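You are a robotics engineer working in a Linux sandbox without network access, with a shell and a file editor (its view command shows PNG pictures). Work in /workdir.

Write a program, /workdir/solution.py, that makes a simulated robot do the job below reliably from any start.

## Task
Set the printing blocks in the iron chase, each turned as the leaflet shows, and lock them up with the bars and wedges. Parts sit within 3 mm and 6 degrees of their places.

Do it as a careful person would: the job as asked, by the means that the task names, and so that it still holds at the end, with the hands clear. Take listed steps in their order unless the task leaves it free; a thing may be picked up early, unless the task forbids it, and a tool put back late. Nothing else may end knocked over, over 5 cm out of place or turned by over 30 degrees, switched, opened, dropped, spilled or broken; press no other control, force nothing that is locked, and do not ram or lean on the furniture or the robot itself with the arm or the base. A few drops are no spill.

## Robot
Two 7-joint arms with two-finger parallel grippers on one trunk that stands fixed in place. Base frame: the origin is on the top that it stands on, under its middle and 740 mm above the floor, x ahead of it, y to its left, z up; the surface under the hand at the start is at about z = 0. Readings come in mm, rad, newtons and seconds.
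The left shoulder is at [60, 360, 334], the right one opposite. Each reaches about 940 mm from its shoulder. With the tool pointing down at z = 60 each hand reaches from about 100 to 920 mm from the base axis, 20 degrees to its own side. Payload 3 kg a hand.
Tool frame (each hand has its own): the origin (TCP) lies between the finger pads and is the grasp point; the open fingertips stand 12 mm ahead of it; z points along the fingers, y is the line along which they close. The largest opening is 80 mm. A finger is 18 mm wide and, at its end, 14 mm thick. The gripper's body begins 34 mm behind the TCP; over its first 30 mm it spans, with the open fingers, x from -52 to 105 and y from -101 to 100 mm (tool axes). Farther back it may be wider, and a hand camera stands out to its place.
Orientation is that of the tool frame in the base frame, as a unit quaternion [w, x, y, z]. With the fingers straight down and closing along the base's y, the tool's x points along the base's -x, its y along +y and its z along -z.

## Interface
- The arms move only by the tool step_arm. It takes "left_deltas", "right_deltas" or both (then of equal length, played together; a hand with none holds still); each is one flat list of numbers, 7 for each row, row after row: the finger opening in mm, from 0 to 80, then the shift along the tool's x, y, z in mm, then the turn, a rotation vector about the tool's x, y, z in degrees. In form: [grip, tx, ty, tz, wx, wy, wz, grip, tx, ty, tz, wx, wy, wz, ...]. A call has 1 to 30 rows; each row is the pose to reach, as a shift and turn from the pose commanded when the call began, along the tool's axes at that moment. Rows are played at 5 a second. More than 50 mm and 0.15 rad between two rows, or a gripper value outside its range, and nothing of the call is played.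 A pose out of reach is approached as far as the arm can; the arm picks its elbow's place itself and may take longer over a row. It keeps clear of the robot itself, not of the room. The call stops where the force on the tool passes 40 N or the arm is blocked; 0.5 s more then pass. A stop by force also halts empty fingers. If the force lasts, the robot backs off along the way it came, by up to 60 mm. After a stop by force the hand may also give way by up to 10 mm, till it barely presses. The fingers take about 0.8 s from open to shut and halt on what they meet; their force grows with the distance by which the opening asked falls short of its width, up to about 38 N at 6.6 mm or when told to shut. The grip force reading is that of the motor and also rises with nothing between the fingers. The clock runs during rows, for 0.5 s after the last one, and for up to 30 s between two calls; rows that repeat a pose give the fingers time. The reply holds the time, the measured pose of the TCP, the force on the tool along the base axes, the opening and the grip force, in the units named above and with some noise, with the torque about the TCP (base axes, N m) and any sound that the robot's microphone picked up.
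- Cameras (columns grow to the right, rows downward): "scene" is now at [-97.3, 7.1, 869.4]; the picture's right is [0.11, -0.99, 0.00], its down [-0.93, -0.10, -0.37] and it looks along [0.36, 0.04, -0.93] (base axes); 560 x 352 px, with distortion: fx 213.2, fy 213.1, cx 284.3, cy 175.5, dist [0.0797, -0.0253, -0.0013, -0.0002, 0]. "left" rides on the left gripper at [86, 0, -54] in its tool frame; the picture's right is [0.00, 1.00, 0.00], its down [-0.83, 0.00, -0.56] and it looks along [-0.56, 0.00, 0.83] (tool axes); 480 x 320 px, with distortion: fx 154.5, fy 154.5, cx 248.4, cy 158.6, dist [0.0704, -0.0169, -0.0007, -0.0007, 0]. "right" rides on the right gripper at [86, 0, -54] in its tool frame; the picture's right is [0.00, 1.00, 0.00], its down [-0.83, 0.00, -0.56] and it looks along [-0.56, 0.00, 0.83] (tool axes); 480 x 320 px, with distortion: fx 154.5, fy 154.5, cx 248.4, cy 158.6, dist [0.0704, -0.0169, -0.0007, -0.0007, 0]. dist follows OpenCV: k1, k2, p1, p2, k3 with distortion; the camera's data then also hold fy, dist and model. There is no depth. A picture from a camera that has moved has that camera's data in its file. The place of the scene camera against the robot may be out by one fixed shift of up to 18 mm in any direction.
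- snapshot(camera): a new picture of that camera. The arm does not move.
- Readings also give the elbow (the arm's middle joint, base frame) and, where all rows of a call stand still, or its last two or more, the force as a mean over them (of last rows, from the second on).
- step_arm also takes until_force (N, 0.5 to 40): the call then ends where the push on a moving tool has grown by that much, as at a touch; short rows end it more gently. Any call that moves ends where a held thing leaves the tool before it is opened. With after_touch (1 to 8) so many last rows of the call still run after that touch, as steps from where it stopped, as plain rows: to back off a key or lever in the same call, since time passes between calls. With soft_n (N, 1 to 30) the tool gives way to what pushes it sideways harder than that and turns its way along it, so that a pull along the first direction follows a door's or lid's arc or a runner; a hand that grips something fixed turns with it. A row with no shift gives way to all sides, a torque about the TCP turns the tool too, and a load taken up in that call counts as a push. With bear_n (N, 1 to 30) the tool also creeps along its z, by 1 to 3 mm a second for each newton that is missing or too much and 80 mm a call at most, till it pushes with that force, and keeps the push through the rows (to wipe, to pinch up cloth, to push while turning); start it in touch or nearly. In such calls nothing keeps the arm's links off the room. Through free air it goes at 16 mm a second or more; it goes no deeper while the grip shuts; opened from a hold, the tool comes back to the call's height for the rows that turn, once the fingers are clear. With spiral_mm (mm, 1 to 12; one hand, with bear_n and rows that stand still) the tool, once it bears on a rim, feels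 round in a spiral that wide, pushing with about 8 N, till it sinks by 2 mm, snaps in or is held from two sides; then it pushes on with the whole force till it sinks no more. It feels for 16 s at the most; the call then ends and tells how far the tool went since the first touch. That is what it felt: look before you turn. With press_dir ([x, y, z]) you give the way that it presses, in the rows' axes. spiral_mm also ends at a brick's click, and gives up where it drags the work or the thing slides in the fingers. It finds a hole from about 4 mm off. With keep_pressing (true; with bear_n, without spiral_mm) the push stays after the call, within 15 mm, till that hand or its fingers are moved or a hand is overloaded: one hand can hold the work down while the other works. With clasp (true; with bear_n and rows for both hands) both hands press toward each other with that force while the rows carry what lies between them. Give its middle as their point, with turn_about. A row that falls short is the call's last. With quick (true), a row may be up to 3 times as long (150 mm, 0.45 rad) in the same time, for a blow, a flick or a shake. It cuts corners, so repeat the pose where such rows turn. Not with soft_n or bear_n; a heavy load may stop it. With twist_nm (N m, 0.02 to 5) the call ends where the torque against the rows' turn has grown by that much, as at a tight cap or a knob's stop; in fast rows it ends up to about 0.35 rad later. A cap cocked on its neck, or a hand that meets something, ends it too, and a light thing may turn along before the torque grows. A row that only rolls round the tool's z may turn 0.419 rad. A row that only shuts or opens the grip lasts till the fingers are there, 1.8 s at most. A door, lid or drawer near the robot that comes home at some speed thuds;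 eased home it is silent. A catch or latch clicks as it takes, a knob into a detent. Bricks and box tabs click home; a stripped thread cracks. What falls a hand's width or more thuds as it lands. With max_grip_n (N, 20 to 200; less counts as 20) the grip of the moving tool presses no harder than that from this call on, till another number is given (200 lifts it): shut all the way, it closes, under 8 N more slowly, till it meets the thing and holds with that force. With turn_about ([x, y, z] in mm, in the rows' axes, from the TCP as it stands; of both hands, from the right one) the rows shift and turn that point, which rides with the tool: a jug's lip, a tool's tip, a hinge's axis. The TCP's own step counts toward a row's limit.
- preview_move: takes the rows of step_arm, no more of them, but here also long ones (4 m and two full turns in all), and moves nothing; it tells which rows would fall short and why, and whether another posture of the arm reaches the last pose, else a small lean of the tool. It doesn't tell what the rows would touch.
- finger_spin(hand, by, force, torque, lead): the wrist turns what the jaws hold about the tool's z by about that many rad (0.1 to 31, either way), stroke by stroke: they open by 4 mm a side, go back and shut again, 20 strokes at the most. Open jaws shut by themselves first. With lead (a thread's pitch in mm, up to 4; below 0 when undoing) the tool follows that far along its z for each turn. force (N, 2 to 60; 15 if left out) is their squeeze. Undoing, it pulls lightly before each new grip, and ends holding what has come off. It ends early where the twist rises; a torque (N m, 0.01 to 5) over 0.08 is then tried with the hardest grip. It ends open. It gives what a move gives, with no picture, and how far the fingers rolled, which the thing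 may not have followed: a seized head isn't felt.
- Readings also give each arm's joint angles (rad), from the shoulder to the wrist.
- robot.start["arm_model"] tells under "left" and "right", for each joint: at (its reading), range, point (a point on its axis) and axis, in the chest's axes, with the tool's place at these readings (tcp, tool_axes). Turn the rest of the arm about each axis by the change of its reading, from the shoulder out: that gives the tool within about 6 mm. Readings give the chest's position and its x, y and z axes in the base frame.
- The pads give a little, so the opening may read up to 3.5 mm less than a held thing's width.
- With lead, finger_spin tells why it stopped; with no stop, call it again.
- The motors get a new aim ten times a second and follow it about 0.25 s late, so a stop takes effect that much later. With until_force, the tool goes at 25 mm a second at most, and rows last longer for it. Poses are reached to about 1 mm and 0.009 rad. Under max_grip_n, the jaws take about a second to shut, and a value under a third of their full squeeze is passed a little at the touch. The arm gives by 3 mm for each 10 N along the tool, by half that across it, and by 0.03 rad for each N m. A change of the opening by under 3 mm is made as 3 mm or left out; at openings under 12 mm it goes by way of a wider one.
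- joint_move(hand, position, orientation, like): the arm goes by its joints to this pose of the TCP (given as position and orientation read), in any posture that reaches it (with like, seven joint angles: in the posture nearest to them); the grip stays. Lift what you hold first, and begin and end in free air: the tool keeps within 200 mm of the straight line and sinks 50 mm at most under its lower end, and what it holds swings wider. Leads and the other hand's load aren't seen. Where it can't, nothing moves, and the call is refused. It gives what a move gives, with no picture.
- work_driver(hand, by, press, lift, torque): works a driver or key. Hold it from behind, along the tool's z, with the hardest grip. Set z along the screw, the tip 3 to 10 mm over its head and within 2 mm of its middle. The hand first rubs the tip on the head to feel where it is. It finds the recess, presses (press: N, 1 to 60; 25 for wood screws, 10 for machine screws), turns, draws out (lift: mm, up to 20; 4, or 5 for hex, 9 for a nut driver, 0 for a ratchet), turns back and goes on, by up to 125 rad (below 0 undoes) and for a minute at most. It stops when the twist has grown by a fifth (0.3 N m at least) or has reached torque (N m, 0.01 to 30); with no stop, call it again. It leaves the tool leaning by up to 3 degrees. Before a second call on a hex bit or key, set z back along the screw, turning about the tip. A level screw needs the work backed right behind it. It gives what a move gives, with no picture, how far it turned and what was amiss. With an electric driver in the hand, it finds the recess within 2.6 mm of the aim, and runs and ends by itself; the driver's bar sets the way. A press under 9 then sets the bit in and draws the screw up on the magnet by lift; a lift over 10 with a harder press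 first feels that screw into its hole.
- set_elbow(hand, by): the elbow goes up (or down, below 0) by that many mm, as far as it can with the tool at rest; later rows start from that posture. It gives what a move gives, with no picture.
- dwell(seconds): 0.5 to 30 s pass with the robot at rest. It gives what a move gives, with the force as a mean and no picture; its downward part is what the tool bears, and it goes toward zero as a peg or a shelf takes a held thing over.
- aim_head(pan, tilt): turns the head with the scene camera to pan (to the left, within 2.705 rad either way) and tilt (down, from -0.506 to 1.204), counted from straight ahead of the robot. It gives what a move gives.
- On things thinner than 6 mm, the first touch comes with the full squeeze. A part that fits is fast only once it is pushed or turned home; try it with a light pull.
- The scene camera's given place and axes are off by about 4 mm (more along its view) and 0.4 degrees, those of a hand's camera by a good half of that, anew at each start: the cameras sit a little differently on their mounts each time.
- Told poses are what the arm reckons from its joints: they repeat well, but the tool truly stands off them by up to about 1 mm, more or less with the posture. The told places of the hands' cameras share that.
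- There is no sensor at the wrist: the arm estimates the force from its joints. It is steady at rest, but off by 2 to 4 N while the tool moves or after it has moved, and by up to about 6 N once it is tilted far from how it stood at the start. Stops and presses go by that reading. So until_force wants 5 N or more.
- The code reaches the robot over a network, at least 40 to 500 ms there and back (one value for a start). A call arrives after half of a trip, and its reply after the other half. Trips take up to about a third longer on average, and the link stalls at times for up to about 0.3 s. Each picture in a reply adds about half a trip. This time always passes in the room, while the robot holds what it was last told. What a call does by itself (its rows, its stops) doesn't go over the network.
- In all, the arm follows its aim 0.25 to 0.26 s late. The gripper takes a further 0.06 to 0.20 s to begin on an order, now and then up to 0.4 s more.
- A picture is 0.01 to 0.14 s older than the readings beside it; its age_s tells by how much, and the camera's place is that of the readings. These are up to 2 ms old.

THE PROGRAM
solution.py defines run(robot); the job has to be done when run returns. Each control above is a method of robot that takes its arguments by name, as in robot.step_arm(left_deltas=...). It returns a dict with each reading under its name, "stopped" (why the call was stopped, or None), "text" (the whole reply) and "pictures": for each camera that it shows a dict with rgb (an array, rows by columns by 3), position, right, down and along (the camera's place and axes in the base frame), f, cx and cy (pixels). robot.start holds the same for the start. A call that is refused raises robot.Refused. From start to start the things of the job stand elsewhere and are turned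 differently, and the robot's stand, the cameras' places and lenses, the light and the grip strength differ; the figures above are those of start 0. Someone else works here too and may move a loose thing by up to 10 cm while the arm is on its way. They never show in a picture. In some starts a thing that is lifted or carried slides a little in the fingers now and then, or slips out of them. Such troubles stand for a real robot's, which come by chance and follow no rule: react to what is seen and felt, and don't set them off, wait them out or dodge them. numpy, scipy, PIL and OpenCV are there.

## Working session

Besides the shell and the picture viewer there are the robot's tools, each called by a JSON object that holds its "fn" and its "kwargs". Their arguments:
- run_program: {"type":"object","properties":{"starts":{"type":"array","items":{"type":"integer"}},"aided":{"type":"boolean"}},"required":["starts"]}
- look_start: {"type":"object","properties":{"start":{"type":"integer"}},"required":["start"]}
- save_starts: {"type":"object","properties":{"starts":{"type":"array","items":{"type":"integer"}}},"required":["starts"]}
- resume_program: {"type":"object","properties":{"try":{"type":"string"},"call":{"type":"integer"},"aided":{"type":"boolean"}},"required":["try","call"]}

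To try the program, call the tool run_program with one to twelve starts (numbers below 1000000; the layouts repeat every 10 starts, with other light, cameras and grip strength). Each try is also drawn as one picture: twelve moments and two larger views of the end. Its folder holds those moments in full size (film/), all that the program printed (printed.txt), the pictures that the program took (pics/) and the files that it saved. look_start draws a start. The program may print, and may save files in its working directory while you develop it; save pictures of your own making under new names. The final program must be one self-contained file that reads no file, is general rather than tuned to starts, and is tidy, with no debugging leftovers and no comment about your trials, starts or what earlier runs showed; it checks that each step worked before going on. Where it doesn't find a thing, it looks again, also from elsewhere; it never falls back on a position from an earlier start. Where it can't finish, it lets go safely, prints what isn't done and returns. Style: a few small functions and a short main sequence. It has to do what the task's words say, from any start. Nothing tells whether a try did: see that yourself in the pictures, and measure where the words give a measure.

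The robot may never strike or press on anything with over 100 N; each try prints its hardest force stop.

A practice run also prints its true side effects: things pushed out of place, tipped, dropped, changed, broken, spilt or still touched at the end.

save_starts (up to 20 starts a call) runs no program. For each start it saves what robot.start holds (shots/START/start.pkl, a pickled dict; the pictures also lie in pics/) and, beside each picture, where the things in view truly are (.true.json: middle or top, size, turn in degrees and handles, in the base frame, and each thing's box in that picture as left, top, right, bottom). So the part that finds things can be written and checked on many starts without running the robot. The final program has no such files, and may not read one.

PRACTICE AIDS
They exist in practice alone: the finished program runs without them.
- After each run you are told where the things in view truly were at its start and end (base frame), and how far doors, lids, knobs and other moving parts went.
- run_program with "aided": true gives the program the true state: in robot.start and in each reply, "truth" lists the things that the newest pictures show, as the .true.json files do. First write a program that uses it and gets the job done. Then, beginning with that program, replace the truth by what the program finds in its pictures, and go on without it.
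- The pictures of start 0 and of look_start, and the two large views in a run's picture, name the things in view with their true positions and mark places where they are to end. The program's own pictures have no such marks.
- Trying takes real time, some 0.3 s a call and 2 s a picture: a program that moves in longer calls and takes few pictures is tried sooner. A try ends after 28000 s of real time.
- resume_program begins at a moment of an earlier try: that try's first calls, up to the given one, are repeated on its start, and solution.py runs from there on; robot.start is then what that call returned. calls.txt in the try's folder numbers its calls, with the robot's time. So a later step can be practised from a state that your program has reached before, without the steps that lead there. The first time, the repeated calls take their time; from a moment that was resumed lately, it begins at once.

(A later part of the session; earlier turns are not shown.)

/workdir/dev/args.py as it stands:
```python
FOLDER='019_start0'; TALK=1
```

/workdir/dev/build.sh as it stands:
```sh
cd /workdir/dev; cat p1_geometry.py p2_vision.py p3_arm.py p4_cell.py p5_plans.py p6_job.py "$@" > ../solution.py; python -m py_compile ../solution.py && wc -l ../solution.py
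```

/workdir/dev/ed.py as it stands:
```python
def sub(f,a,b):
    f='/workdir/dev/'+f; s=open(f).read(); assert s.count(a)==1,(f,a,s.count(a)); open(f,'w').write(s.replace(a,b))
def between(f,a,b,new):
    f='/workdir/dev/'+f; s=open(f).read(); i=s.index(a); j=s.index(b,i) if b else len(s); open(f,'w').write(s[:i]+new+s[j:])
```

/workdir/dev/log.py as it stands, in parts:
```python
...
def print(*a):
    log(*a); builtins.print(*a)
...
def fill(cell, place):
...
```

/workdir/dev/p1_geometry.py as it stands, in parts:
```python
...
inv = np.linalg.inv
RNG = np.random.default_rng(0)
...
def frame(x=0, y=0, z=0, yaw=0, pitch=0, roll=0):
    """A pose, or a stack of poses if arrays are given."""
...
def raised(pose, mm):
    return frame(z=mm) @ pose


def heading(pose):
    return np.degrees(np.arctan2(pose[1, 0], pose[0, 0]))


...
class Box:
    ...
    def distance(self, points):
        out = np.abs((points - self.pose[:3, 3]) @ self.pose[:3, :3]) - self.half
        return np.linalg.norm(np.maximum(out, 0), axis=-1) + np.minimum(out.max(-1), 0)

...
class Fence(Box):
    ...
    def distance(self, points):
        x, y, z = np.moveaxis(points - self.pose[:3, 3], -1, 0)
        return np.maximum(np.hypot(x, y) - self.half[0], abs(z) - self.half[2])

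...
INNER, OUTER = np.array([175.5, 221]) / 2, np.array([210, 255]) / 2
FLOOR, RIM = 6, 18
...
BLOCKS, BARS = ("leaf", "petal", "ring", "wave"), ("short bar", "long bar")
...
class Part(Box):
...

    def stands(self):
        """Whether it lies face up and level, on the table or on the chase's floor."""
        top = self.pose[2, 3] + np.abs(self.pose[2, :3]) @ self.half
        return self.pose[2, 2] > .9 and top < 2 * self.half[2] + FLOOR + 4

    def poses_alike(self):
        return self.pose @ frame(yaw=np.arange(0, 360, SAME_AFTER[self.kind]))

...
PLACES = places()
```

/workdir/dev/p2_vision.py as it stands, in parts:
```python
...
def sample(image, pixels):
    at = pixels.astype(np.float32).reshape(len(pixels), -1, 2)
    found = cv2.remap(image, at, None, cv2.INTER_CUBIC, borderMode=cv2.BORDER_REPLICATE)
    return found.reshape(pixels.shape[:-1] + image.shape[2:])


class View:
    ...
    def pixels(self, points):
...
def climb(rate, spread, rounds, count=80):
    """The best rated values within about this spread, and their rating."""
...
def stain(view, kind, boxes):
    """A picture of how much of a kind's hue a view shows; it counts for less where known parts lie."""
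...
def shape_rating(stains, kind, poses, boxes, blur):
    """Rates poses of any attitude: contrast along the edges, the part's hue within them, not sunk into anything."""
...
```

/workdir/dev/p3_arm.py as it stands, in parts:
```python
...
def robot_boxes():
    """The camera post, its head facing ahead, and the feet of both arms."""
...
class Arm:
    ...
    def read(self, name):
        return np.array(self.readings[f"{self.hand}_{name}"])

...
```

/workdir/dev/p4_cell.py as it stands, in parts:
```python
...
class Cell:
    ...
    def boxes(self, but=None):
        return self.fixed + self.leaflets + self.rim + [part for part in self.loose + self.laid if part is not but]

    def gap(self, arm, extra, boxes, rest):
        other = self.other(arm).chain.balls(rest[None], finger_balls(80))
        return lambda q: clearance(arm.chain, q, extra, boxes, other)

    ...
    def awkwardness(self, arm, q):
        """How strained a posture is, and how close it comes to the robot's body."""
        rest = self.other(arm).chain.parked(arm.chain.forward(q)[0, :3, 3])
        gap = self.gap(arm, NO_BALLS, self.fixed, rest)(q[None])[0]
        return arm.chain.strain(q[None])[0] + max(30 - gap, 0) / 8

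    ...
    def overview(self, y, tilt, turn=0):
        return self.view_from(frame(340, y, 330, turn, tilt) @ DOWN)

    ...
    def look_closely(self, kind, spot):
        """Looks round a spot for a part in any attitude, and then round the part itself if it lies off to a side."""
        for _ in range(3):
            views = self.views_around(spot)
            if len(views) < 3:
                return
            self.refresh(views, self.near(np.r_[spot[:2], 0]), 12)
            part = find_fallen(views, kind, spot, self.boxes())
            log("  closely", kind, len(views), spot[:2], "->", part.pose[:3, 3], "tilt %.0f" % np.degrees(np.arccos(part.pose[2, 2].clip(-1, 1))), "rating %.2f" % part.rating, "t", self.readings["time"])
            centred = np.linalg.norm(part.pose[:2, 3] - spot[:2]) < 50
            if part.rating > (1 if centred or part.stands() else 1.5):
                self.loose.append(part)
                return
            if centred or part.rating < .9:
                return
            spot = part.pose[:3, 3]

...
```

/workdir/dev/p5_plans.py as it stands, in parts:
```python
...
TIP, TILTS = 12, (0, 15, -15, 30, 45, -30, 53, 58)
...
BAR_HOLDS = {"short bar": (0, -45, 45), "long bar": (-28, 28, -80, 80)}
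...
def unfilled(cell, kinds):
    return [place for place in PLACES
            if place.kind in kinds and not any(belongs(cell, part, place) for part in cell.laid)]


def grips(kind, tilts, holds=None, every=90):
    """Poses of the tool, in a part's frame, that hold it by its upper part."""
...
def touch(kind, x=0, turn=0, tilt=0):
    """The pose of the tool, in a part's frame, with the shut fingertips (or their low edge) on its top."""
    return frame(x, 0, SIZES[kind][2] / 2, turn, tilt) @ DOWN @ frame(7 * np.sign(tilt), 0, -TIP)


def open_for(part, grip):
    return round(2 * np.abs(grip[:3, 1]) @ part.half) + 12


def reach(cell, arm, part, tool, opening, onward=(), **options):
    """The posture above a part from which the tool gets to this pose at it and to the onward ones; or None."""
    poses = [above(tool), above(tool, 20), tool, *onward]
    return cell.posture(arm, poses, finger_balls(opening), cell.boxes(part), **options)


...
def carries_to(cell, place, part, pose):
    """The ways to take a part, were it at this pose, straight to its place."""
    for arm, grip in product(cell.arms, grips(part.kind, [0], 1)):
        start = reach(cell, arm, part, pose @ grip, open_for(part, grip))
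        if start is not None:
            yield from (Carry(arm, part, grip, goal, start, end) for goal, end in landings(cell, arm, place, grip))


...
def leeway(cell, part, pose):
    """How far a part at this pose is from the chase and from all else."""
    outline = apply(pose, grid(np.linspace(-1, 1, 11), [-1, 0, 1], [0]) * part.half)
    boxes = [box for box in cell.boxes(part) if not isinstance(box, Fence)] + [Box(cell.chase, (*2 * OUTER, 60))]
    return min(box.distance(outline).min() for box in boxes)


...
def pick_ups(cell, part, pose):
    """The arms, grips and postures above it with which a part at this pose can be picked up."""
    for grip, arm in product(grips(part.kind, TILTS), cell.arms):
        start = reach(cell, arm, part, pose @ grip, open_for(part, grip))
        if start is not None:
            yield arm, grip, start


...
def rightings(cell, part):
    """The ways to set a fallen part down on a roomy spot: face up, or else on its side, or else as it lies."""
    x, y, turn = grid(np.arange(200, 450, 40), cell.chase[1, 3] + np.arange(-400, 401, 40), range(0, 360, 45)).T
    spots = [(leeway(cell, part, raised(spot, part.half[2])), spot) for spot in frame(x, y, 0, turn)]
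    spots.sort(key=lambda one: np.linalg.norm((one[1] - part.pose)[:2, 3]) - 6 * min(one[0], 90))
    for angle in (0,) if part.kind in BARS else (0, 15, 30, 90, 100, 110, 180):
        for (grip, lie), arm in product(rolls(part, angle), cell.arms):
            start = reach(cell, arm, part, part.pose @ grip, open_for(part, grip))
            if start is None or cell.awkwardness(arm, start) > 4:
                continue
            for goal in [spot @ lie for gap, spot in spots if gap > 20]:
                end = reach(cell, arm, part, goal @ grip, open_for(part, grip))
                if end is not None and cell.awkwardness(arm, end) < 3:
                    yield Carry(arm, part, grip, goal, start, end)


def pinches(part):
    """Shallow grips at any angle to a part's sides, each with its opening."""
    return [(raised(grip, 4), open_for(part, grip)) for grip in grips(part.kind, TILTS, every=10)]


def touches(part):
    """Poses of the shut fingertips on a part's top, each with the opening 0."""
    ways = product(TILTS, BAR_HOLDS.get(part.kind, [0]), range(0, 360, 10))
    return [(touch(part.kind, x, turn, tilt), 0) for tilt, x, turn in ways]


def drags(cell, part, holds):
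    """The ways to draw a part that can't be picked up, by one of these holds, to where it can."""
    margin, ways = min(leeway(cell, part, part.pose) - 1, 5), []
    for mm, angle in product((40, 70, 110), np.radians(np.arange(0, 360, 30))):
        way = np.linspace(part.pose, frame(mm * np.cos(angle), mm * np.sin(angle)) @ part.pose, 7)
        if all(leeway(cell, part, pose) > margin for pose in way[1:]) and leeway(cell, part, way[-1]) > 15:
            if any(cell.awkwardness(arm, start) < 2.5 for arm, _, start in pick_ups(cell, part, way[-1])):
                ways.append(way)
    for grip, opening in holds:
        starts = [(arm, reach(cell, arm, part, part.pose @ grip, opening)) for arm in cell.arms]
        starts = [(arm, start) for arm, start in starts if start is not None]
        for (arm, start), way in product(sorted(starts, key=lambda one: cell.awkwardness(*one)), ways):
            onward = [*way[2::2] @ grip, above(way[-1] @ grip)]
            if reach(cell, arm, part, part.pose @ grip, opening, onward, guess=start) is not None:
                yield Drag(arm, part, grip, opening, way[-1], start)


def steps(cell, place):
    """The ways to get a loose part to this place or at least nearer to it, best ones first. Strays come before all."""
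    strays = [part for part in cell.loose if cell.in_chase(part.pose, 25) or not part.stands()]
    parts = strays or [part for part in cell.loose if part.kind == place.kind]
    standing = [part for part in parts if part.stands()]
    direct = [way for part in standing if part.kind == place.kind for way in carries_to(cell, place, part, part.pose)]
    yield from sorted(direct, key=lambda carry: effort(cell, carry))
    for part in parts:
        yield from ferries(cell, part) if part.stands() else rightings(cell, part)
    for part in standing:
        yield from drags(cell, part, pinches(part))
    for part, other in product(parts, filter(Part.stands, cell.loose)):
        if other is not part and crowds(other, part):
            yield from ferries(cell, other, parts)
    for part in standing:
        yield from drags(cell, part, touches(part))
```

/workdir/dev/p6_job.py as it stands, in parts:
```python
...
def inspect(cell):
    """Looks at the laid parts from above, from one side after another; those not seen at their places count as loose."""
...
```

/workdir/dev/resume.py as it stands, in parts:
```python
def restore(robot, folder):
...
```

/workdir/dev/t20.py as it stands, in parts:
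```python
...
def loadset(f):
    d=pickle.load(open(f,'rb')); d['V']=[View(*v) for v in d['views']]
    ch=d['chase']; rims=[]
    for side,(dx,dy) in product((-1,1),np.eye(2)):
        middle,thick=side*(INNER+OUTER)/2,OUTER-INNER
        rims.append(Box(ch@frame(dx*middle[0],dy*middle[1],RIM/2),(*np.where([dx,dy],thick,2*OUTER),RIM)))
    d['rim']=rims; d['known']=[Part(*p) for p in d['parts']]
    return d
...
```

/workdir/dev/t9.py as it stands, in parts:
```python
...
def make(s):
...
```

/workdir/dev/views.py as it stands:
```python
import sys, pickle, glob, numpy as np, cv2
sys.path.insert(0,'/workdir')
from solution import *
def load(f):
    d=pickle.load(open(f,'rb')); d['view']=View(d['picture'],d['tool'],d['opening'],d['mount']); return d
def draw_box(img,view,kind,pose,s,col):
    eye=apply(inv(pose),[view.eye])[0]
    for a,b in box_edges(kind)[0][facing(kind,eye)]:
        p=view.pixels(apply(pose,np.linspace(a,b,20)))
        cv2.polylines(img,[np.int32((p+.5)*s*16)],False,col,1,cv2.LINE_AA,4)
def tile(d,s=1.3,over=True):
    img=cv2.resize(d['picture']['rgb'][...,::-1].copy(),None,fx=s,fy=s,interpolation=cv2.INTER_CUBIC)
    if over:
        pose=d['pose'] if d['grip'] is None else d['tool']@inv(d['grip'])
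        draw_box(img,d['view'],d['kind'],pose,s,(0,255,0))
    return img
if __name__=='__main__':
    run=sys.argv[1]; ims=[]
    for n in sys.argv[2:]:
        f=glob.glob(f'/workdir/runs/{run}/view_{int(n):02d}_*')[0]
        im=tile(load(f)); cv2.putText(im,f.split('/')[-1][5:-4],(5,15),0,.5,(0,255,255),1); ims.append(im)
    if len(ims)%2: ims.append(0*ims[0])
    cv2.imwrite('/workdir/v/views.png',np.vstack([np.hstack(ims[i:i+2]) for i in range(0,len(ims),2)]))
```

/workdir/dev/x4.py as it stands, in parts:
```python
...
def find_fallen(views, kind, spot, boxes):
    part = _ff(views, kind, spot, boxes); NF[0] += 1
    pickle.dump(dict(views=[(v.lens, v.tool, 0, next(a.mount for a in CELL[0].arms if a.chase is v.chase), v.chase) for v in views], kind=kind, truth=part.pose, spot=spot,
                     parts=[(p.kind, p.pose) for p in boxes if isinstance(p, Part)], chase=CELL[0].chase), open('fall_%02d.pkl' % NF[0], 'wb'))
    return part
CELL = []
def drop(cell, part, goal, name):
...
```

{"fn": "resume_program", "kwargs": {"try": "025_start8", "call": 36}}

```text
start 8: the program ran to its end; ended at 905 s after 420 calls; force stops 0; side effects: none; picture: runs/029_start8/film.png
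truly, at the start (base frame, mm): green leaf block middle [312.0, 390.0, 14.0], turned 39.0 degrees; red petal block middle [303.0, -163.0, 14.0], turned -65.0 degrees; red petal block middle [150.0, 117.0, 14.0], turned 163.0 degrees; green leaf block middle [264.0, -286.0, 14.0], turned -48.0 degrees; purple ring block middle [164.0, -74.0, 14.0], turned -23.0 degrees; red petal block middle [267.0, 604.0, 14.0], turned -162.0 degrees; red petal block middle [441.0, -8.0, 14.0], turned 101.0 degrees; purple ring block middle [203.0, 439.0, 14.0], turned 179.0 degrees; blue wave block middle [428.0, 380.0, 14.0], turned 83.0 degrees; blue wave block middle [437.0, -150.0, 14.0], turned 89.0 degrees; blue wave block middle [455.0, 94.0, 14.0], turned -106.0 degrees; blue wave block middle [463.0, 477.0, 14.0], turned 122.0 degrees; short locking bar middle [521.0, -235.0, 7.0], turned 174.0 degrees; long locking bar middle [374.0, 454.0, 7.0], turned -90.0 degrees; brown wedge middle [440.0, 239.0, 13.0], turned -7.0 degrees; brown wedge middle [63.0, -98.0, 13.0], turned 53.0 degrees
truly, at the end (base frame, mm): green leaf block middle [340.0, 14.0, 14.0], turned 90.0 degrees; red petal block middle [303.0, -163.0, 14.0], turned -65.0 degrees; red petal block middle [165.0, -91.0, 14.0], turned 90.0 degrees; green leaf block middle [264.0, -287.0, 14.0], turned -48.0 degrees; purple ring block middle [200.0, -171.0, 14.0], turned 90.0 degrees; red petal block middle [267.0, 604.0, 14.0], turned -162.0 degrees; red petal block middle [439.0, -92.0, 14.0], turned 180.0 degrees; purple ring block middle [203.0, 439.0, 14.0], turned 179.0 degrees; blue wave block middle [428.0, 380.0, 14.0], turned 83.0 degrees; blue wave block middle [280.0, -52.0, 14.0], turned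 -91.0 degrees; blue wave block middle [455.0, 94.0, 14.0], turned -106.0 degrees; blue wave block middle [463.0, 477.0, 14.0], turned 122.0 degrees; short locking bar middle [279.0, 428.0, 7.0], turned -90.0 degrees; long locking bar middle [359.0, 549.0, 7.0], turned 90.0 degrees; brown wedge middle [200.0, 0.0, 13.0], turned -160.0 degrees; brown wedge middle [63.0, -98.0, 13.0], turned 53.0 degrees
state state_00061.7_00.pkl now 61.7
trouble a leaf did not come between the fingers
trouble the right arm finds no way
trouble a short bar slipped out of the fingers
rim_wedge no long bar can be reached
high_petal no long bar can be reached
```

```bash
cd /workdir; grep -v "  look \|  lower" runs/029_start8/log.txt | cut -c1-130 | tr -s ' ' | head -70
```

```text
state state_00061.7_00.pkl now 61.7
=== rim_wave
 grip 44.3 30.0
 closely wave 4 [287.2 49. ] -> [290. 44.4 22.2] tilt 32 rating 1.41 t 99.7
Carry left wave [290. 44.4] -> [280. -51. 14.] tilt 27 5 roll 0 t 99.7
 grip 44.3 30.1
 closely wave 4 [280. -51.] -> [279.4 -51.2 14. ] tilt 0 rating 1.24 t 138.8
=== flat_wedge
 grip 29.1 29.8
 closely wedge 4 [200. 0.] -> [199.6 0.3 12.5] tilt 0 rating 1.79 t 181.3
=== top_ring
 grip 44.3 29.9
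 closely ring 4 [ 269.9 -286.1] -> [ 268.1 -285.6 41.2] tilt 0 rating 1.17 t 232.8
Carry left ring [ 268.1 -285.6] -> [ 200. -171. 14.] tilt 0 0 roll 0 t 232.8
 grip 44.3 29.6
 closely ring 4 [ 200. -171.] -> [ 200.2 -170.5 14. ] tilt 0 rating 1.31 t 281.9
=== inrim_leaf
 grip 44.3 29.7
 closely leaf 4 [316.5 287. ] -> [317.8 279.3 26.3] tilt 14 rating 1.55 t 338.4
Carry right leaf [317.8 279.3] -> [320. 389. 14.] tilt 14 0 roll 0 t 338.4
 grip 0.0 23.1
trouble a leaf did not come between the fingers
 closely leaf 4 [317.8 279.3] -> [281.7 241. 20. ] tilt 0 rating 1.27 t 385.7
Carry right leaf [281.7 241. ] -> [340. 14. 14.] tilt 0 0 roll 0 t 385.7
 grip 44.3 30.3
=== rim_short
 grip 13.3 30.3
 closely short bar 4 [176.8 168.6] -> [173.4 173.7 20.3] tilt 11 rating 1.36 t 455.4
Carry right short bar [173.4 173.7] -> [280. 429. 7.] tilt 26 15 roll 0 t 455.4
 grip 13.0 30.4
trouble the right arm finds no way
Carry right short bar [173.4 173.7] -> [320. 429. 7.] tilt 26 15 roll 0 t 486.6
 grip 13.0 30.2
trouble a short bar slipped out of the fingers
 closely short bar 4 [146.5 160.5] -> [157.7 183.1 19. ] tilt 8 rating 1.33 t 513.1
Carry right short bar [157.7 183.1] -> [280. 429. 7.] tilt 22 30 roll 0 t 513.1
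 grip 13.0 29.9
 closely short bar 4 [280. 429.] -> [280.1 427.9 7. ] tilt 0 rating 2.14 t 598.1
=== rim_long
 grip 13.3 29.7
 closely long bar 4 [366.8 169.2] -> [366.7 167.5 22.1] tilt 4 rating 1.57 t 642.5
Carry left long bar [366.7 167.5] -> [360. 549. 7.] tilt 4 0 roll 0 t 642.5
 grip 13.3 30.2
 closely long bar 4 [360. 549.] -> [359. 548.8 7. ] tilt 0 rating 2.32 t 687.5
=== rim_wedge
 grip 29.1 30.6
 closely wedge 4 [196.5 258.7] -> [136.5 255.5 12. ] tilt 90 rating 0.97 t 736.1
 closely wedge 4 [136.5 255.5] -> [136. 255.6 11.7] tilt 90 rating 1.02 t 766.8
Carry right petal [151.9 114.2] -> [165. -91. 14.] tilt 15 15 roll 0 t 766.8
 grip 44.3 30.2
rim_wedge no long bar can be reached
=== high_petal
 grip 44.3 29.6
 closely petal 4 [247. 90.8] -> [254.9 98.4 26.6] tilt 15 rating 1.58 t 846.1
Carry left petal [254.9 98.4] -> [440. -91. 14.] tilt 11 5 roll 0 t 846.1
 grip 44.3 29.5
 closely petal 4 [440. -91.] -> [438.9 -91.7 14. ] tilt 0 rating 1.30 t 896.3
high_petal no long bar can be reached
```

```bash
cd /workdir/dev; ls ../runs/029_start8/fall_*; cat > /tmp/s.py <<'E'
import sys; sys.path.insert(0,'/workdir/dev')
from t20 import *
rows=[]
for n in sys.argv[1:]:
    d=loadset(n); row=[];row2=[]
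    for v in d['V']:
        s=7; im=cv2.resize(np.uint8(255*(v.lens['rgb'][...,::-1]/255.)**.7),None,fx=s,fy=s,interpolation=cv2.INTER_CUBIC)
        draw_box(im,v,d['kind'],d['truth'],s,(0,255,0))
        st=cv2.resize(np.uint8(255*stain(v,d['kind'],d['known']).clip(0,1)),None,fx=s,fy=s)
        p=(v.pixels(d['truth'][None,:3,3])[0]+.5)*s
        row.append(cv2.getRectSubPix(im,(350,300),tuple(map(float,p))))
        row2.append(cv2.resize(v.lens['rgb'][...,::-1],(350,233)))
    rows+=[np.hstack(row+[0*row[0]]*(4-len(row))),np.hstack(row2+[0*row2[0]]*(4-len(row)))]
cv2.imwrite('/workdir/v/a.png',np.vstack(rows))
E
cp /tmp/s.py t25.py; python t25.py ../runs/029_start8/fall_1[34].pkl
```

```text
../runs/029_start8/fall_01.pkl
../runs/029_start8/fall_02.pkl
../runs/029_start8/fall_03.pkl
../runs/029_start8/fall_04.pkl
../runs/029_start8/fall_05.pkl
../runs/029_start8/fall_06.pkl
../runs/029_start8/fall_07.pkl
../runs/029_start8/fall_08.pkl
../runs/029_start8/fall_09.pkl
../runs/029_start8/fall_10.pkl
../runs/029_start8/fall_11.pkl
../runs/029_start8/fall_12.pkl
../runs/029_start8/fall_13.pkl
../runs/029_start8/fall_14.pkl
../runs/029_start8/fall_15.pkl
../runs/029_start8/fall_16.pkl
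```

View /workdir/v/a.png

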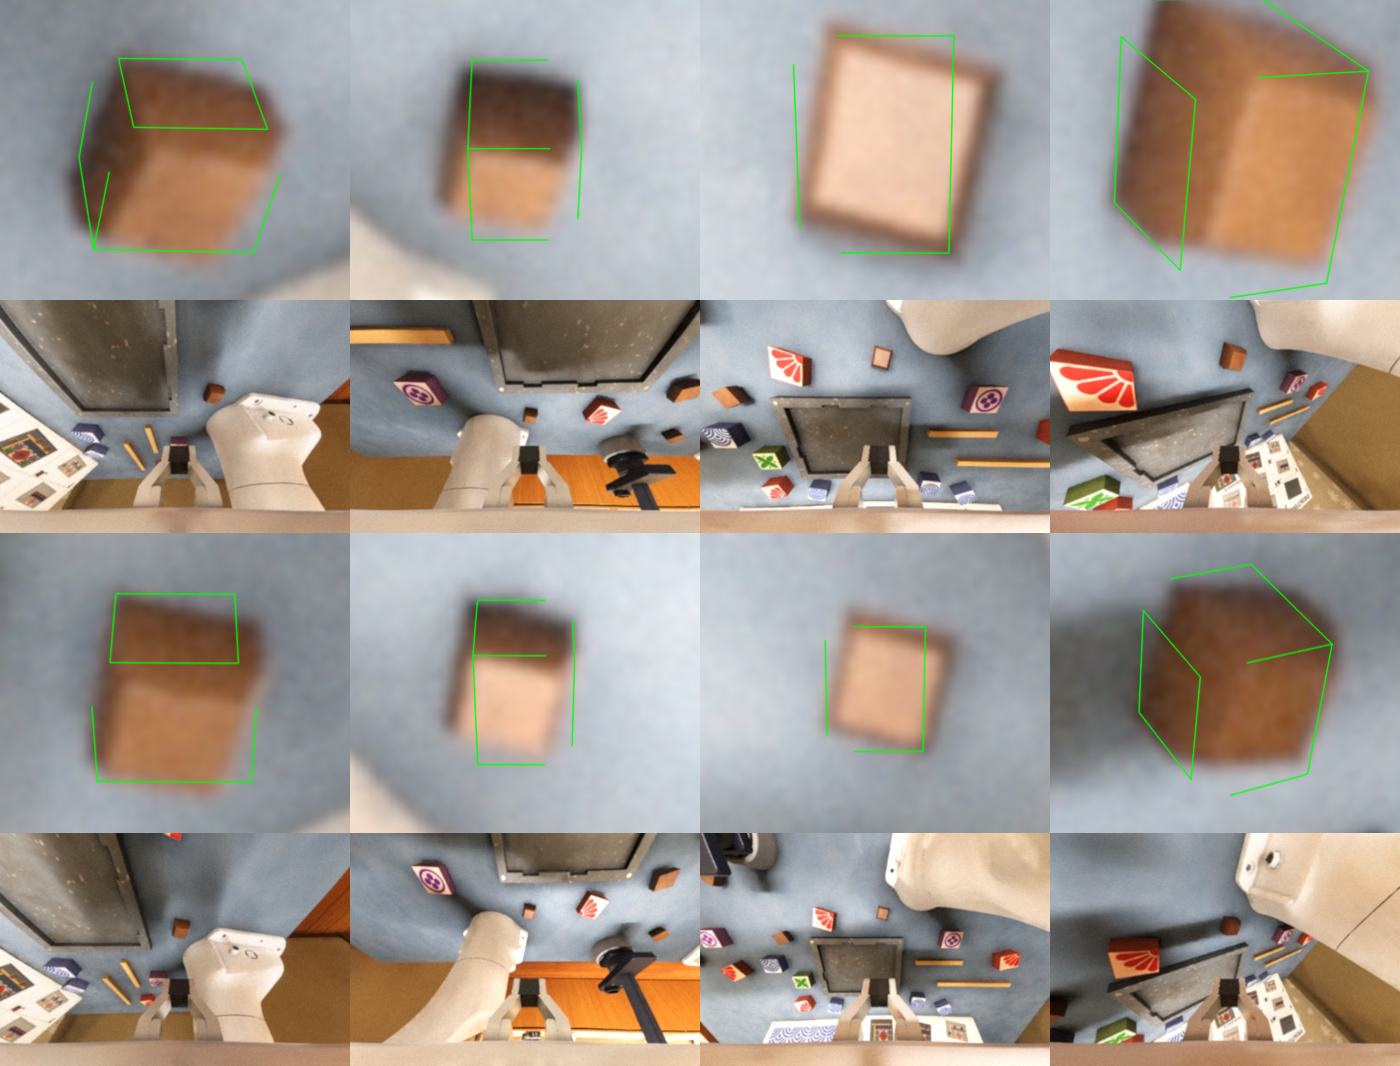

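```bash
cd /workdir/dev; cat > /tmp/s.py <<'E'
import sys; sys.path.insert(0,'/workdir/dev')
from t20 import *
np.set_printoptions(precision=2,suppress=True,linewidth=170)
for n in (13,14):
    d=loadset(f'/workdir/runs/029_start8/fall_{n}.pkl'); V=d['V']; boxes=d['known']+d['rim']+robot_boxes()
    st={v:stain(v,'wedge',boxes) for v in V}
    print(d['truth'], [(p.kind,p.pose[:3,3]) for p in d['known'] if p.distance(d['truth'][:3,3])<60])
    for bx in (boxes,[]):
        b,r=climb(lambda t: shape_rating(st,'wedge',frame(136+t[:,0],255+t[:,1],12.5+t[:,2],t[:,3],0,180),bx,1),(4,4,1,45),14); print(b,r)
    pose=frame(136+b[0],255+b[1],12.5+b[2],b[3],0,180)
    print([float(sample(st[v],v.pixels(pose[None,:3,3]))[0].round(2)) for v in V],[ '%.2f'%shape_rating({v:st[v]},'wedge',pose[None],[],1)[0] for v in V])
    print([ '%.2f'%shape_rating({v:st[v]},'wedge',d['truth'][None],[],1)[0] for v in V])
    print([(type(b).__name__,b.pose[:3,3],b.distance(pose[:3,3]).round()) for b in boxes if b.distance(pose[:3,3])<40])
    g=find_fallen(V,'wedge',d['spot'],boxes); print(g.rating,g.pose[:3,3],g.pose[2,2])
E
python /tmp/s.py
```

```text
[[ -1.     0.04   0.   136.46]
 [  0.    -0.     1.   255.52]
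 [  0.04   1.     0.    12.  ]
 [  0.     0.     0.     1.  ]] []
[  0.44   4.32   0.26 -13.68] 1.6905713198145527
[  0.4    4.3    0.19 -13.54] 1.6911331269666243
[0.9800000190734863, 0.949999988079071, 0.6100000143051147, 0.4099999964237213] ['1.73', '1.82', '1.73', '1.49']
['1.14', '1.25', '1.04', '0.94']
[('Fence', array([ 60., 360.,  80.]), np.float64(29.0))]Traceback (most recent call last):
  File "/tmp/s.py", line 14, in <module>
    g=find_fallen(V,'wedge',d['spot'],boxes); print(g.rating,g.pose[:3,3],g.pose[2,2])
  File "/workdir/solution.py", line 1609, in find_fallen
    pickle.dump(dict(views=[(v.lens, v.tool, 0, next(a.mount for a in CELL[0].arms if a.chase is v.chase), v.chase) for v in views], kind=kind, truth=part.pose, spot=spot,
                                                                      ~~~~^^^
IndexError: list index out of range
```

```bash
cd /workdir/dev; cat > /tmp/e.py <<'E'
from ed import *
sub('resume.py','    return cell\n','    cell.fixed[:len(robot_boxes())] = robot_boxes()\n    return cell\n')
sub('p4_cell.py','''    def gap(self, arm''','''    def solids(self, but=None):
        return [box for box in self.boxes(but) if not isinstance(box, Fence)]

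    def gap(self, arm''')
sub('p4_cell.py','find_fallen(views, kind, spot, self.boxes())','find_fallen(views, kind, spot, self.solids())')
sub('p5_plans.py','''    boxes = [box for box in cell.boxes(part) if not isinstance(box, Fence)] + [Box(cell.chase, (*2 * OUTER, 60))]
    return min(box.distance(outline).min() for box in boxes)''','''    return min(box.distance(outline).min() for box in cell.solids(part) + [Box(cell.chase, (*2 * OUTER, 60))])''')
between('p1_geometry.py','    def stands(self','    def poses_alike','''    def top(self):
        return self.pose[2, 3] + np.abs(self.pose[2, :3]) @ self.half

    def stands(self):
        """Whether it lies face up and level, on the table or on the chase's floor."""
        return self.pose[2, 2] > .9 and self.top() < 2 * self.half[2] + FLOOR + 4

    def as_standing(self):
        """In this part's frame, the pose of a standing one whose top is as high."""
        return inv(self.pose) @ frame(*self.pose[:2, 3], self.top() - self.half[2], heading(self.pose))

''')
between('p5_plans.py','def pinches(','    for grip, opening in holds','''def pinches(part):
    """Shallow grips at any angle to a part's sides, each with its opening."""
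    holds = [part.as_standing() @ raised(grip, 4) for grip in grips(part.kind, TILTS, every=10)]
    return [(grip, open_for(part, grip)) for grip in holds]


def touches(part):
    """Poses of the shut fingertips on a part's top, each with the opening 0."""
    ways = product(TILTS, BAR_HOLDS.get(part.kind, [0]), range(0, 360, 10))
    return [(part.as_standing() @ touch(part.kind, x, turn, tilt), 0) for tilt, x, turn in ways]


def drags(cell, part, holds):
    """The ways to draw a part that can't be picked up, by one of these holds, to where it can."""
    margin, ways = min(leeway(cell, part, part.pose) - 1, 5), []
    for mm, angle in product((40, 70, 110), np.radians(np.arange(0, 360, 30))):
        way = np.linspace(part.pose, frame(mm * np.cos(angle), mm * np.sin(angle)) @ part.pose, 7)
        if all(leeway(cell, part, pose) > margin for pose in way[1:]) and leeway(cell, part, way[-1]) > 15:
            options = pick_ups(cell, part, way[-1] @ part.as_standing())
            if any(cell.awkwardness(arm, start) < 2.5 for arm, _, start in options):
                ways.append(way)
''')
sub('p5_plans.py','''    standing = [part for part in parts if part.stands()]
    direct = [way for part in standing if part.kind == place.kind for way in carries_to(cell, place, part, part.pose)]
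''','''    fitting = [part for part in parts if part.kind == place.kind and part.stands()]
    direct = [way for part in fitting for way in carries_to(cell, place, part, part.pose)]
''')
s=open('p5_plans.py').read().replace('for part in standing:','for part in parts:'); open('p5_plans.py','w').write(s)
E
PYTHONPATH=. python /tmp/e.py; cat > t26.py <<'E'
# offline: fallen parts at random spots: which kind of step is found
import t9; from t9 import *
rng=np.random.default_rng(int(sys.argv[2]))
for s in map(int,sys.argv[1]):
    cell=make(s); base=list(cell.loose); out=[]
    for k in range(8):
        cell.loose=[p for p in base if rng.random()<.7]; kind=rng.choice(['petal','wedge']); roll=rng.choice([90,180])
        while True:
            src=base[rng.integers(len(base))].pose[:2,3]
            pose=frame(*src+rng.normal(0,50,2),0,rng.uniform(0,360),0,roll); p=Part(kind,pose); pose[2,3]=np.abs(pose[2,:3])@p.half
            if leeway(cell,p,pose)>3: break
        cell.loose.append(p); t=time.time(); hist=[]
        for j in range(6):
            st=next(steps(cell,PLACES[0]),None)
            if st is None: hist.append('NONE'); break
            ang=np.degrees(np.arccos(st.goal[2,2].clip(-1,1)))
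            hist.append('other' if st.part is not p else ('%.0f'%ang if isinstance(st,Carry) else 'drag%d'%st.opening))
            st.part.pose=st.goal.copy()
            if st.part is p and isinstance(st,Carry):
                if ang<40: break
                if ang<130:
                    ax=np.cross(st.goal[:3,2],[0,0,1]); ax/=np.linalg.norm(ax); p.pose[:3,:3]=Rotation.from_rotvec(ax*(ang-90),degrees=True).as_matrix()@p.pose[:3,:3]; p.pose[2,3]=p.half[0]
        print(s,kind,roll,pose[:2,3].round(),hist,'%.0fs'%(time.time()-t),flush=True)
E
(timeout 560 python t26.py 405 1 > /tmp/o1 2>&1 & timeout 560 python t26.py 783 2 > /tmp/o2 2>&1; wait); cat /tmp/o1 /tmp/o2 | head -60
```

```text
Traceback (most recent call last):
  File "/workdir/dev/t26.py", line 23, in <module>
    print(s,kind,roll,pose[:2,3].round(),hist,'%.0fs'%(time.time()-t),flush=True)
    ~~~~~^^^^^^^^^^^^^^^^^^^^^^^^^^^^^^^^^^^^^^^^^^^^^^^^^^^^^^^^^^^^^^^^^^^^^^^^
TypeError: print() got an unexpected keyword argument 'flush'
Traceback (most recent call last):
  File "/workdir/dev/t26.py", line 23, in <module>
    print(s,kind,roll,pose[:2,3].round(),hist,'%.0fs'%(time.time()-t),flush=True)
    ~~~~~^^^^^^^^^^^^^^^^^^^^^^^^^^^^^^^^^^^^^^^^^^^^^^^^^^^^^^^^^^^^^^^^^^^^^^^^
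TypeError: print() got an unexpected keyword argument 'flush'
```

```bash
cd /workdir/dev; sed -i 's/        print(s,kind/        builtins.print(s,kind/' t26.py; export OMP_NUM_THREADS=1; (timeout 560 python t26.py 405 1 > /tmp/o1 2>&1 & timeout 560 python t26.py 783 2 > /tmp/o2 2>&1; wait); cat /tmp/o1 /tmp/o2 | tr -d "'" | head -60
```

```text
4 petal 90 [ 447. -173.] [15] 1s
4 petal 180 [336. 497.] [100, 30] 2s
4 petal 90 [474.  69.] [other, other, drag40, 15] 15s
4 petal 90 [351. 502.] [15] 1s
4 wedge 180 [ 306. -135.] [110, 15] 2s
4 petal 90 [ 359. -138.] [15] 1s
4 wedge 180 [172. 116.] [drag47, 180, 110, 30] 5s
4 wedge 180 [324. 534.] [110, 15] 2s
0 petal 90 [ 278. -317.] [drag40, 30] 3s
0 wedge 180 [161. 332.] [other, NONE] 7s
0 wedge 180 [ 263. -145.] [110, 15] 2s
0 wedge 180 [353. -40.] [110, 30] 2s
0 wedge 90 [ 414. -238.] [15] 1s
0 petal 90 [ 398. -112.] [15] 1s
0 petal 90 [204. 472.] [drag65, 30] 6s
0 wedge 180 [  90. -225.] [drag47, 110, 15] 5s
5 petal 180 [180. 169.] [110, 30] 2s
5 petal 90 [160. 277.] [15] 1s
5 petal 90 [ 188. -202.] [90, 15] 2s
5 petal 90 [190.  48.] [90, 15] 2s
5 petal 90 [150. 281.] [drag65, drag61, 90, 15] 6s
5 wedge 90 [264. 174.] [30] 1s
5 petal 90 [ 423. -358.] [15] 1s
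5 wedge 180 [ 451. -293.] [110, 15] 2s
7 wedge 180 [ 353. -166.] [drag42, 110, 30] 3s
7 petal 180 [ 462. -518.] [100, 15] 2s
7 wedge 90 [119. 199.] [drag50, 30] 3s
7 wedge 180 [222. 423.] [110, 15] 2s
7 wedge 90 [139.   0.] [30] 1s
7 wedge 180 [ 195. -385.] [drag53, 110, 30] 5s
7 petal 180 [222. 266.] [100, 15] 2s
7 wedge 90 [ 266. -256.] [15] 1s
8 wedge 90 [ 498. -164.] [30] 1s
8 wedge 180 [229. 542.] [110, 15] 2s
8 petal 180 [278. 462.] [100, 30] 2s
8 petal 180 [408. 586.] [100, 15] 2s
8 wedge 180 [462. -57.] [180, 110, 30] 3s
8 wedge 90 [499. -11.] [90, 15] 2s
8 wedge 180 [ 156. -292.] [drag42, 110, 30] 4s
8 petal 90 [ 408. -259.] [15] 1s
3 petal 90 [ 189. -204.] [15] 1s
3 petal 180 [229. 492.] [drag73, 100, 15] 6s
3 wedge 180 [ 100. -192.] [110, 30] 2s
3 petal 180 [357.  -0.] [100, 15] 2s
3 petal 180 [245. 532.] [drag75, 100, 90, 30] 6s
3 wedge 180 [  83. -145.] [110, 15] 2s
3 petal 90 [205. 595.] [90, 90, 90, 90, 90, 90] 6s
3 wedge 90 [284. 504.] [90, 90, 90, 90, 90, 90] 6s
```

```bash
cd /workdir/dev; cat > /tmp/e.py <<'E'
from ed import *
sub('p5_plans.py','''    spots.sort(key=lambda one: np.linalg.norm((one[1] - part.pose)[:2, 3]) - 6 * min(one[0], 90))
''','''    near = part.pose[:2, 3] + RNG.normal(0, 120, 2)
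    spots.sort(key=lambda one: np.linalg.norm(one[1][:2, 3] - near) - 6 * min(one[0], 90))
''')
E
PYTHONPATH=. python /tmp/e.py; cat > x4b.py <<'E'

def run(robot):
    cell = restore(robot, FOLDER); CELL.append(cell); rng = np.random.default_rng(SEED)
    for kind in KINDS:
        try:
            part = next(p for p in cell.loose if p.kind == kind and any(cell.awkwardness(a, s) < 2 and g[2, 2] < -.99 for a, g, s in pick_ups(cell, p, p.pose)))
            targets = [p.pose[:2, 3] for p in cell.loose + cell.laid if p is not part and 200 < p.pose[0, 3] < 430 and abs(p.pose[1, 3]) < 400]
            xy = targets[rng.integers(len(targets))] + rng.normal(0, 22, 2)
            drop(cell, part, frame(*xy, rng.uniform(70, 110), rng.uniform(0, 90), rng.uniform(-15, 15)), kind)
        except (Trouble, Stuck, StopIteration) as e: print(kind, e)
    try:
        for kinds in (BLOCKS,):
            inspect(cell)
            for place in unfilled(cell, kinds)[:2]: fill(cell, place)
    except (Trouble, Stuck) as t: print('Not done', t)
    cell.overview(100, 34)
E
cat > callof.sh <<'E'
for f in /workdir/runs/$1/state_*; do t=$(basename $f | cut -c7-13 | sed 's/^0*//'); echo -n "$(basename $f | cut -c15-16):$(awk -v t=$t '$2==t{c=$1} END{print c}' /workdir/runs/$1/calls.txt) "; done; echo
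E
sh callof.sh 027_start15; sh callof.sh 027_start13; echo "FOLDER='027_start15'; SEED=1; KINDS=['wedge','petal','wave','wedge','ring','short bar','wave','wedge']" > args.py; sh build.sh log.py resume.py args.py x4.py x4b.py
```

```text
00:39 01:62 02:85 03:106 04:127 05:149 06:171 07:207 08:229 09:251 10:272 11:295 12:334 13:357 14:392 15:412 16:446 
00:42 01:82 02:114 03:150 04:186 05:224 06:260 07:302 08:324 09:352 10:393 11:455 12:482 13:505 14:582 15:603 16:622 
1663 ../solution.py
```

{"fn": "resume_program", "kwargs": {"try": "027_start15", "call": 149}}

```text
start 15: the program ran to its end; ended at 1411 s after 514 calls; force stops 1, the hardest at 40 N; side effects: none; picture: runs/030_start15/film.png
truly, at the start (base frame, mm): green leaf block middle [161.0, 81.0, 14.0], turned -95.0 degrees; red petal block middle [300.0, -409.0, 14.0], turned 180.0 degrees; red petal block middle [194.0, 248.0, 14.0], turned 173.0 degrees; green leaf block middle [444.0, -224.0, 14.0], turned -5.0 degrees; purple ring block middle [228.0, -264.0, 14.0], turned 88.0 degrees; red petal block middle [442.0, -106.0, 14.0], turned 116.0 degrees; red petal block middle [458.0, -550.0, 14.0], turned 88.0 degrees; purple ring block middle [319.0, 78.0, 14.0], turned -19.0 degrees; blue wave block middle [359.0, 367.0, 14.0], turned -19.0 degrees; blue wave block middle [70.0, -142.0, 14.0], turned -172.0 degrees; blue wave block middle [239.0, 116.0, 14.0], turned 52.0 degrees; short locking bar middle [362.0, -302.0, 7.0], turned 115.0 degrees; long locking bar middle [455.0, 54.0, 7.0], turned -93.0 degrees; brown wedge middle [417.0, -465.0, 13.0], turned -20.0 degrees; brown wedge middle [96.0, -205.0, 13.0], turned 5.0 degrees; brown wedge middle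 [293.0, -505.0, 13.0], turned 161.0 degrees
truly, at the end (base frame, mm): green leaf block middle [371.0, -158.0, 20.0], turned 179.0 degrees; red petal block middle [326.0, -113.0, 20.0], turned 90.0 degrees; red petal block middle [326.0, -67.0, 20.0], turned 0.0 degrees; green leaf block middle [371.0, -22.0, 20.0], turned 0.0 degrees; purple ring block middle [228.0, -264.0, 14.0], turned 88.0 degrees; red petal block middle [371.0, -113.0, 20.0], turned 180.0 degrees; red petal block middle [372.0, -67.0, 20.0], turned -90.0 degrees; purple ring block middle [326.0, -22.0, 20.0], turned 0.0 degrees; blue wave block middle [359.0, 367.0, 14.0], turned -19.0 degrees; blue wave block middle [205.0, -531.0, 14.0], turned 81.0 degrees; blue wave block middle [70.0, -142.0, 14.0], turned -172.0 degrees; blue wave block middle [239.0, 131.0, 14.0], turned 179.0 degrees; short locking bar middle [383.0, 299.0, 7.0], turned 50.0 degrees; long locking bar middle [456.0, 54.0, 7.0], turned -94.0 degrees; brown wedge middle [366.0, -95.0, 49.0], turned 146.0 degrees; brown wedge middle [96.0, -205.0, 13.0], turned 5.0 degrees
state state_00267.9_05.pkl now 267.9
ring 
wedge a wedge is not where it was
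```

```bash
cd /workdir; grep -v "  look \|  lower\|  grip" runs/030_start15/log.txt | cut -c1-130 | tr -s ' ' | head -70
```

```text
state state_00267.9_05.pkl now 267.9
=== wedge
 closely wedge 4 [388.7 -15. ] -> [430. 104.8 14.8] tilt 67 rating 1.43 t 315.0
 closely wedge 4 [430. 104.8] -> [428.7 104.5 14.7] tilt 65 rating 1.61 t 338.6
Drag left wedge [428.7 104.5] -> [408.7 139.1 14.7] tilt 0 0 roll 65 t 338.6
 pinch 29.0 23.2
 closely wedge 4 [408.7 139.1] -> [412.5 143.8 13.8] tilt 89 rating 1.76 t 379.5
Carry left wedge [412.5 143.8] -> [360. 209.6 16. ] tilt 24 50 roll 15 t 379.5
 closely wedge 4 [360. 209.6] -> [353.5 205. 12.5] tilt 0 rating 1.54 t 429.6
=== petal
 closely petal 4 [358.8 -9.5] -> [372.3 72.1 22.6] tilt 91 rating 1.52 t 476.4
Carry left petal [372.3 72.1] -> [240. 289.6 23.4] tilt 11 50 roll 30 t 476.4
 closely petal 4 [240. 289.6] -> [239.2 285.5 13.9] tilt 179 rating 1.84 t 540.7
Carry left petal [239.2 285.5] -> [240. 289.6 24.6] tilt 50 30 roll 100 t 540.7
 closely petal 4 [240. 289.6] -> [241.8 289.7 22.6] tilt 89 rating 1.66 t 608.6
Carry right petal [241.8 289.7] -> [240. 289.6 22.5] tilt 4 5 roll 90 t 608.6
 closely petal 4 [240. 289.6] -> [238.8 289.4 22.5] tilt 90 rating 1.74 t 670.1
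Carry right petal [238.8 289.4] -> [440. 289.6 22.5] tilt 1 0 roll 90 t 670.1
 closely petal 4 [440. 289.6] -> [440.5 290.3 22.3] tilt 89 rating 1.67 t 725.2
Carry left petal [440.5 290.3] -> [240. 289.6 19.3] tilt 24 50 roll 15 t 725.2
 closely petal 4 [240. 289.6] -> [241.2 285.4 14. ] tilt 0 rating 1.40 t 787.3
=== wave
 closely wave 4 [ 354.9 -160.9] -> [ 357.1 -151.9 47. ] tilt 1 rating 1.06 t 836.4
Carry left wave [ 357.1 -151.9] -> [280. 129.6 14. ] tilt 1 0 roll 0 t 836.4
 closely wave 4 [280. 129.6] -> [279. 129.4 14. ] tilt 0 rating 1.02 t 891.1
=== wedge
 closely wedge 4 [364.2 -39.5] -> [347.4 -20.3 49.7] tilt 88 rating 0.89 t 938.2
ring 
=== short bar
 closely short bar 4 [379.7 307. ] -> [378.7 306.7 7. ] tilt 0 rating 1.90 t 1053.9
=== wave
 closely wave 4 [383.4 311.5] -> [354.3 309.4 20. ] tilt 15 rating 1.19 t 1104.6
Carry right wave [354.3 309.4] -> [240. 129.6 14. ] tilt 9 10 roll 0 t 1104.6
 closely wave 4 [240. 129.6] -> [238.9 131.6 14. ] tilt 0 rating 1.05 t 1166.9
=== wedge
wedge a wedge is not where it was
 closely wedge 4 [354.3 47.7] -> [347.6 -20.5 49.5] tilt 92 rating 1.01 t 1205.2
 closely wedge 4 [347.6 -20.5] -> [347.1 -20.3 49. ] tilt 88 rating 0.92 t 1227.3
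Carry right petal [241.9 286.7] -> [319.8 -85.9 20. ] tilt 0 0 roll 0 t 1285.8
 off [19.5 -7. 0.1]
 bear [-0.7 -0.1 -0.1 -0.1 -0.1 -0.3] None [-0.3 -1.6 10. ]
 !! 1322.8 stopped in row 7 (right hand): the force on the tool passed its limit at 40 N (the readings are from after the
 draw [ 1.4 -1.6 -0.3 0. 0. 0.1] stopped in row 7 [0.5 1.4 1.1]
 off [ 0.5 -0.5 -0.3]
Carry left petal [ 299.5 -409.2] -> [ 305. -355.4 14. ] tilt 15 15 roll 0 t 1324.3
Carry left petal [ 305. -355.4] -> [ 308.1 -117.6 20. ] tilt 0 0 roll 0 t 1362.4
 off [-18.6 -5.9 -0.7]
 bear [-0.1 -0.4 -0.4 0.1 -0.1 -0. ] None [0.5 2.8 9.5]
 draw [ 2.6 2.1 -0.5 0. 0.2 0.5] None [-4.6 -1.5 6.8]
 off [-0.1 -0.1 -0.2]
```

```bash
cd /workdir; ls dev | head -80; wc -l dev/p*.py dev/log.py; cat dev/build.sh
```

```text
args.py
build.sh
callof.sh
cam.py
collect.py
data.py
ed.py
fallen.py
kin.py
layouts.py
log.py
log.txt
mkcal.py
mkparts.py
mont.py
p1_geometry.py
p2_vision.py
p3_arm.py
p4_cell.py
p5_plans.py
p6_job.py
probe.py
probe2.py
probe3.py
probe4.py
probe_data.py
resume.py
resume0.py
show.sh
t1.py
t10.py
t11.py
t12.py
t13.py
t14.py
t15.py
t16.py
t17.py
t18.py
t19.py
t2.py
t20.py
t21.py
t22.py
t23.py
t24.py
t25.py
t26.py
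t3.py
t4.py
t5.py
t6.py
t7.py
t8.py
t9.py
touch.py
views.py
x1.py
x2.py
x3.py
x4.py
x4a.py
x4b.py
  174 dev/p1_geometry.py
  395 dev/p2_vision.py
  241 dev/p3_arm.py
  244 dev/p4_cell.py
  213 dev/p5_plans.py
  269 dev/p6_job.py
   29 dev/probe.py
   10 dev/probe2.py
   29 dev/probe3.py
   26 dev/probe4.py
    2 dev/probe_data.py
   33 dev/log.py
 1665 total
cd /workdir/dev; cat p1_geometry.py p2_vision.py p3_arm.py p4_cell.py p5_plans.py p6_job.py "$@" > ../solution.py; python -m py_compile ../solution.py && wc -l ../solution.py
```

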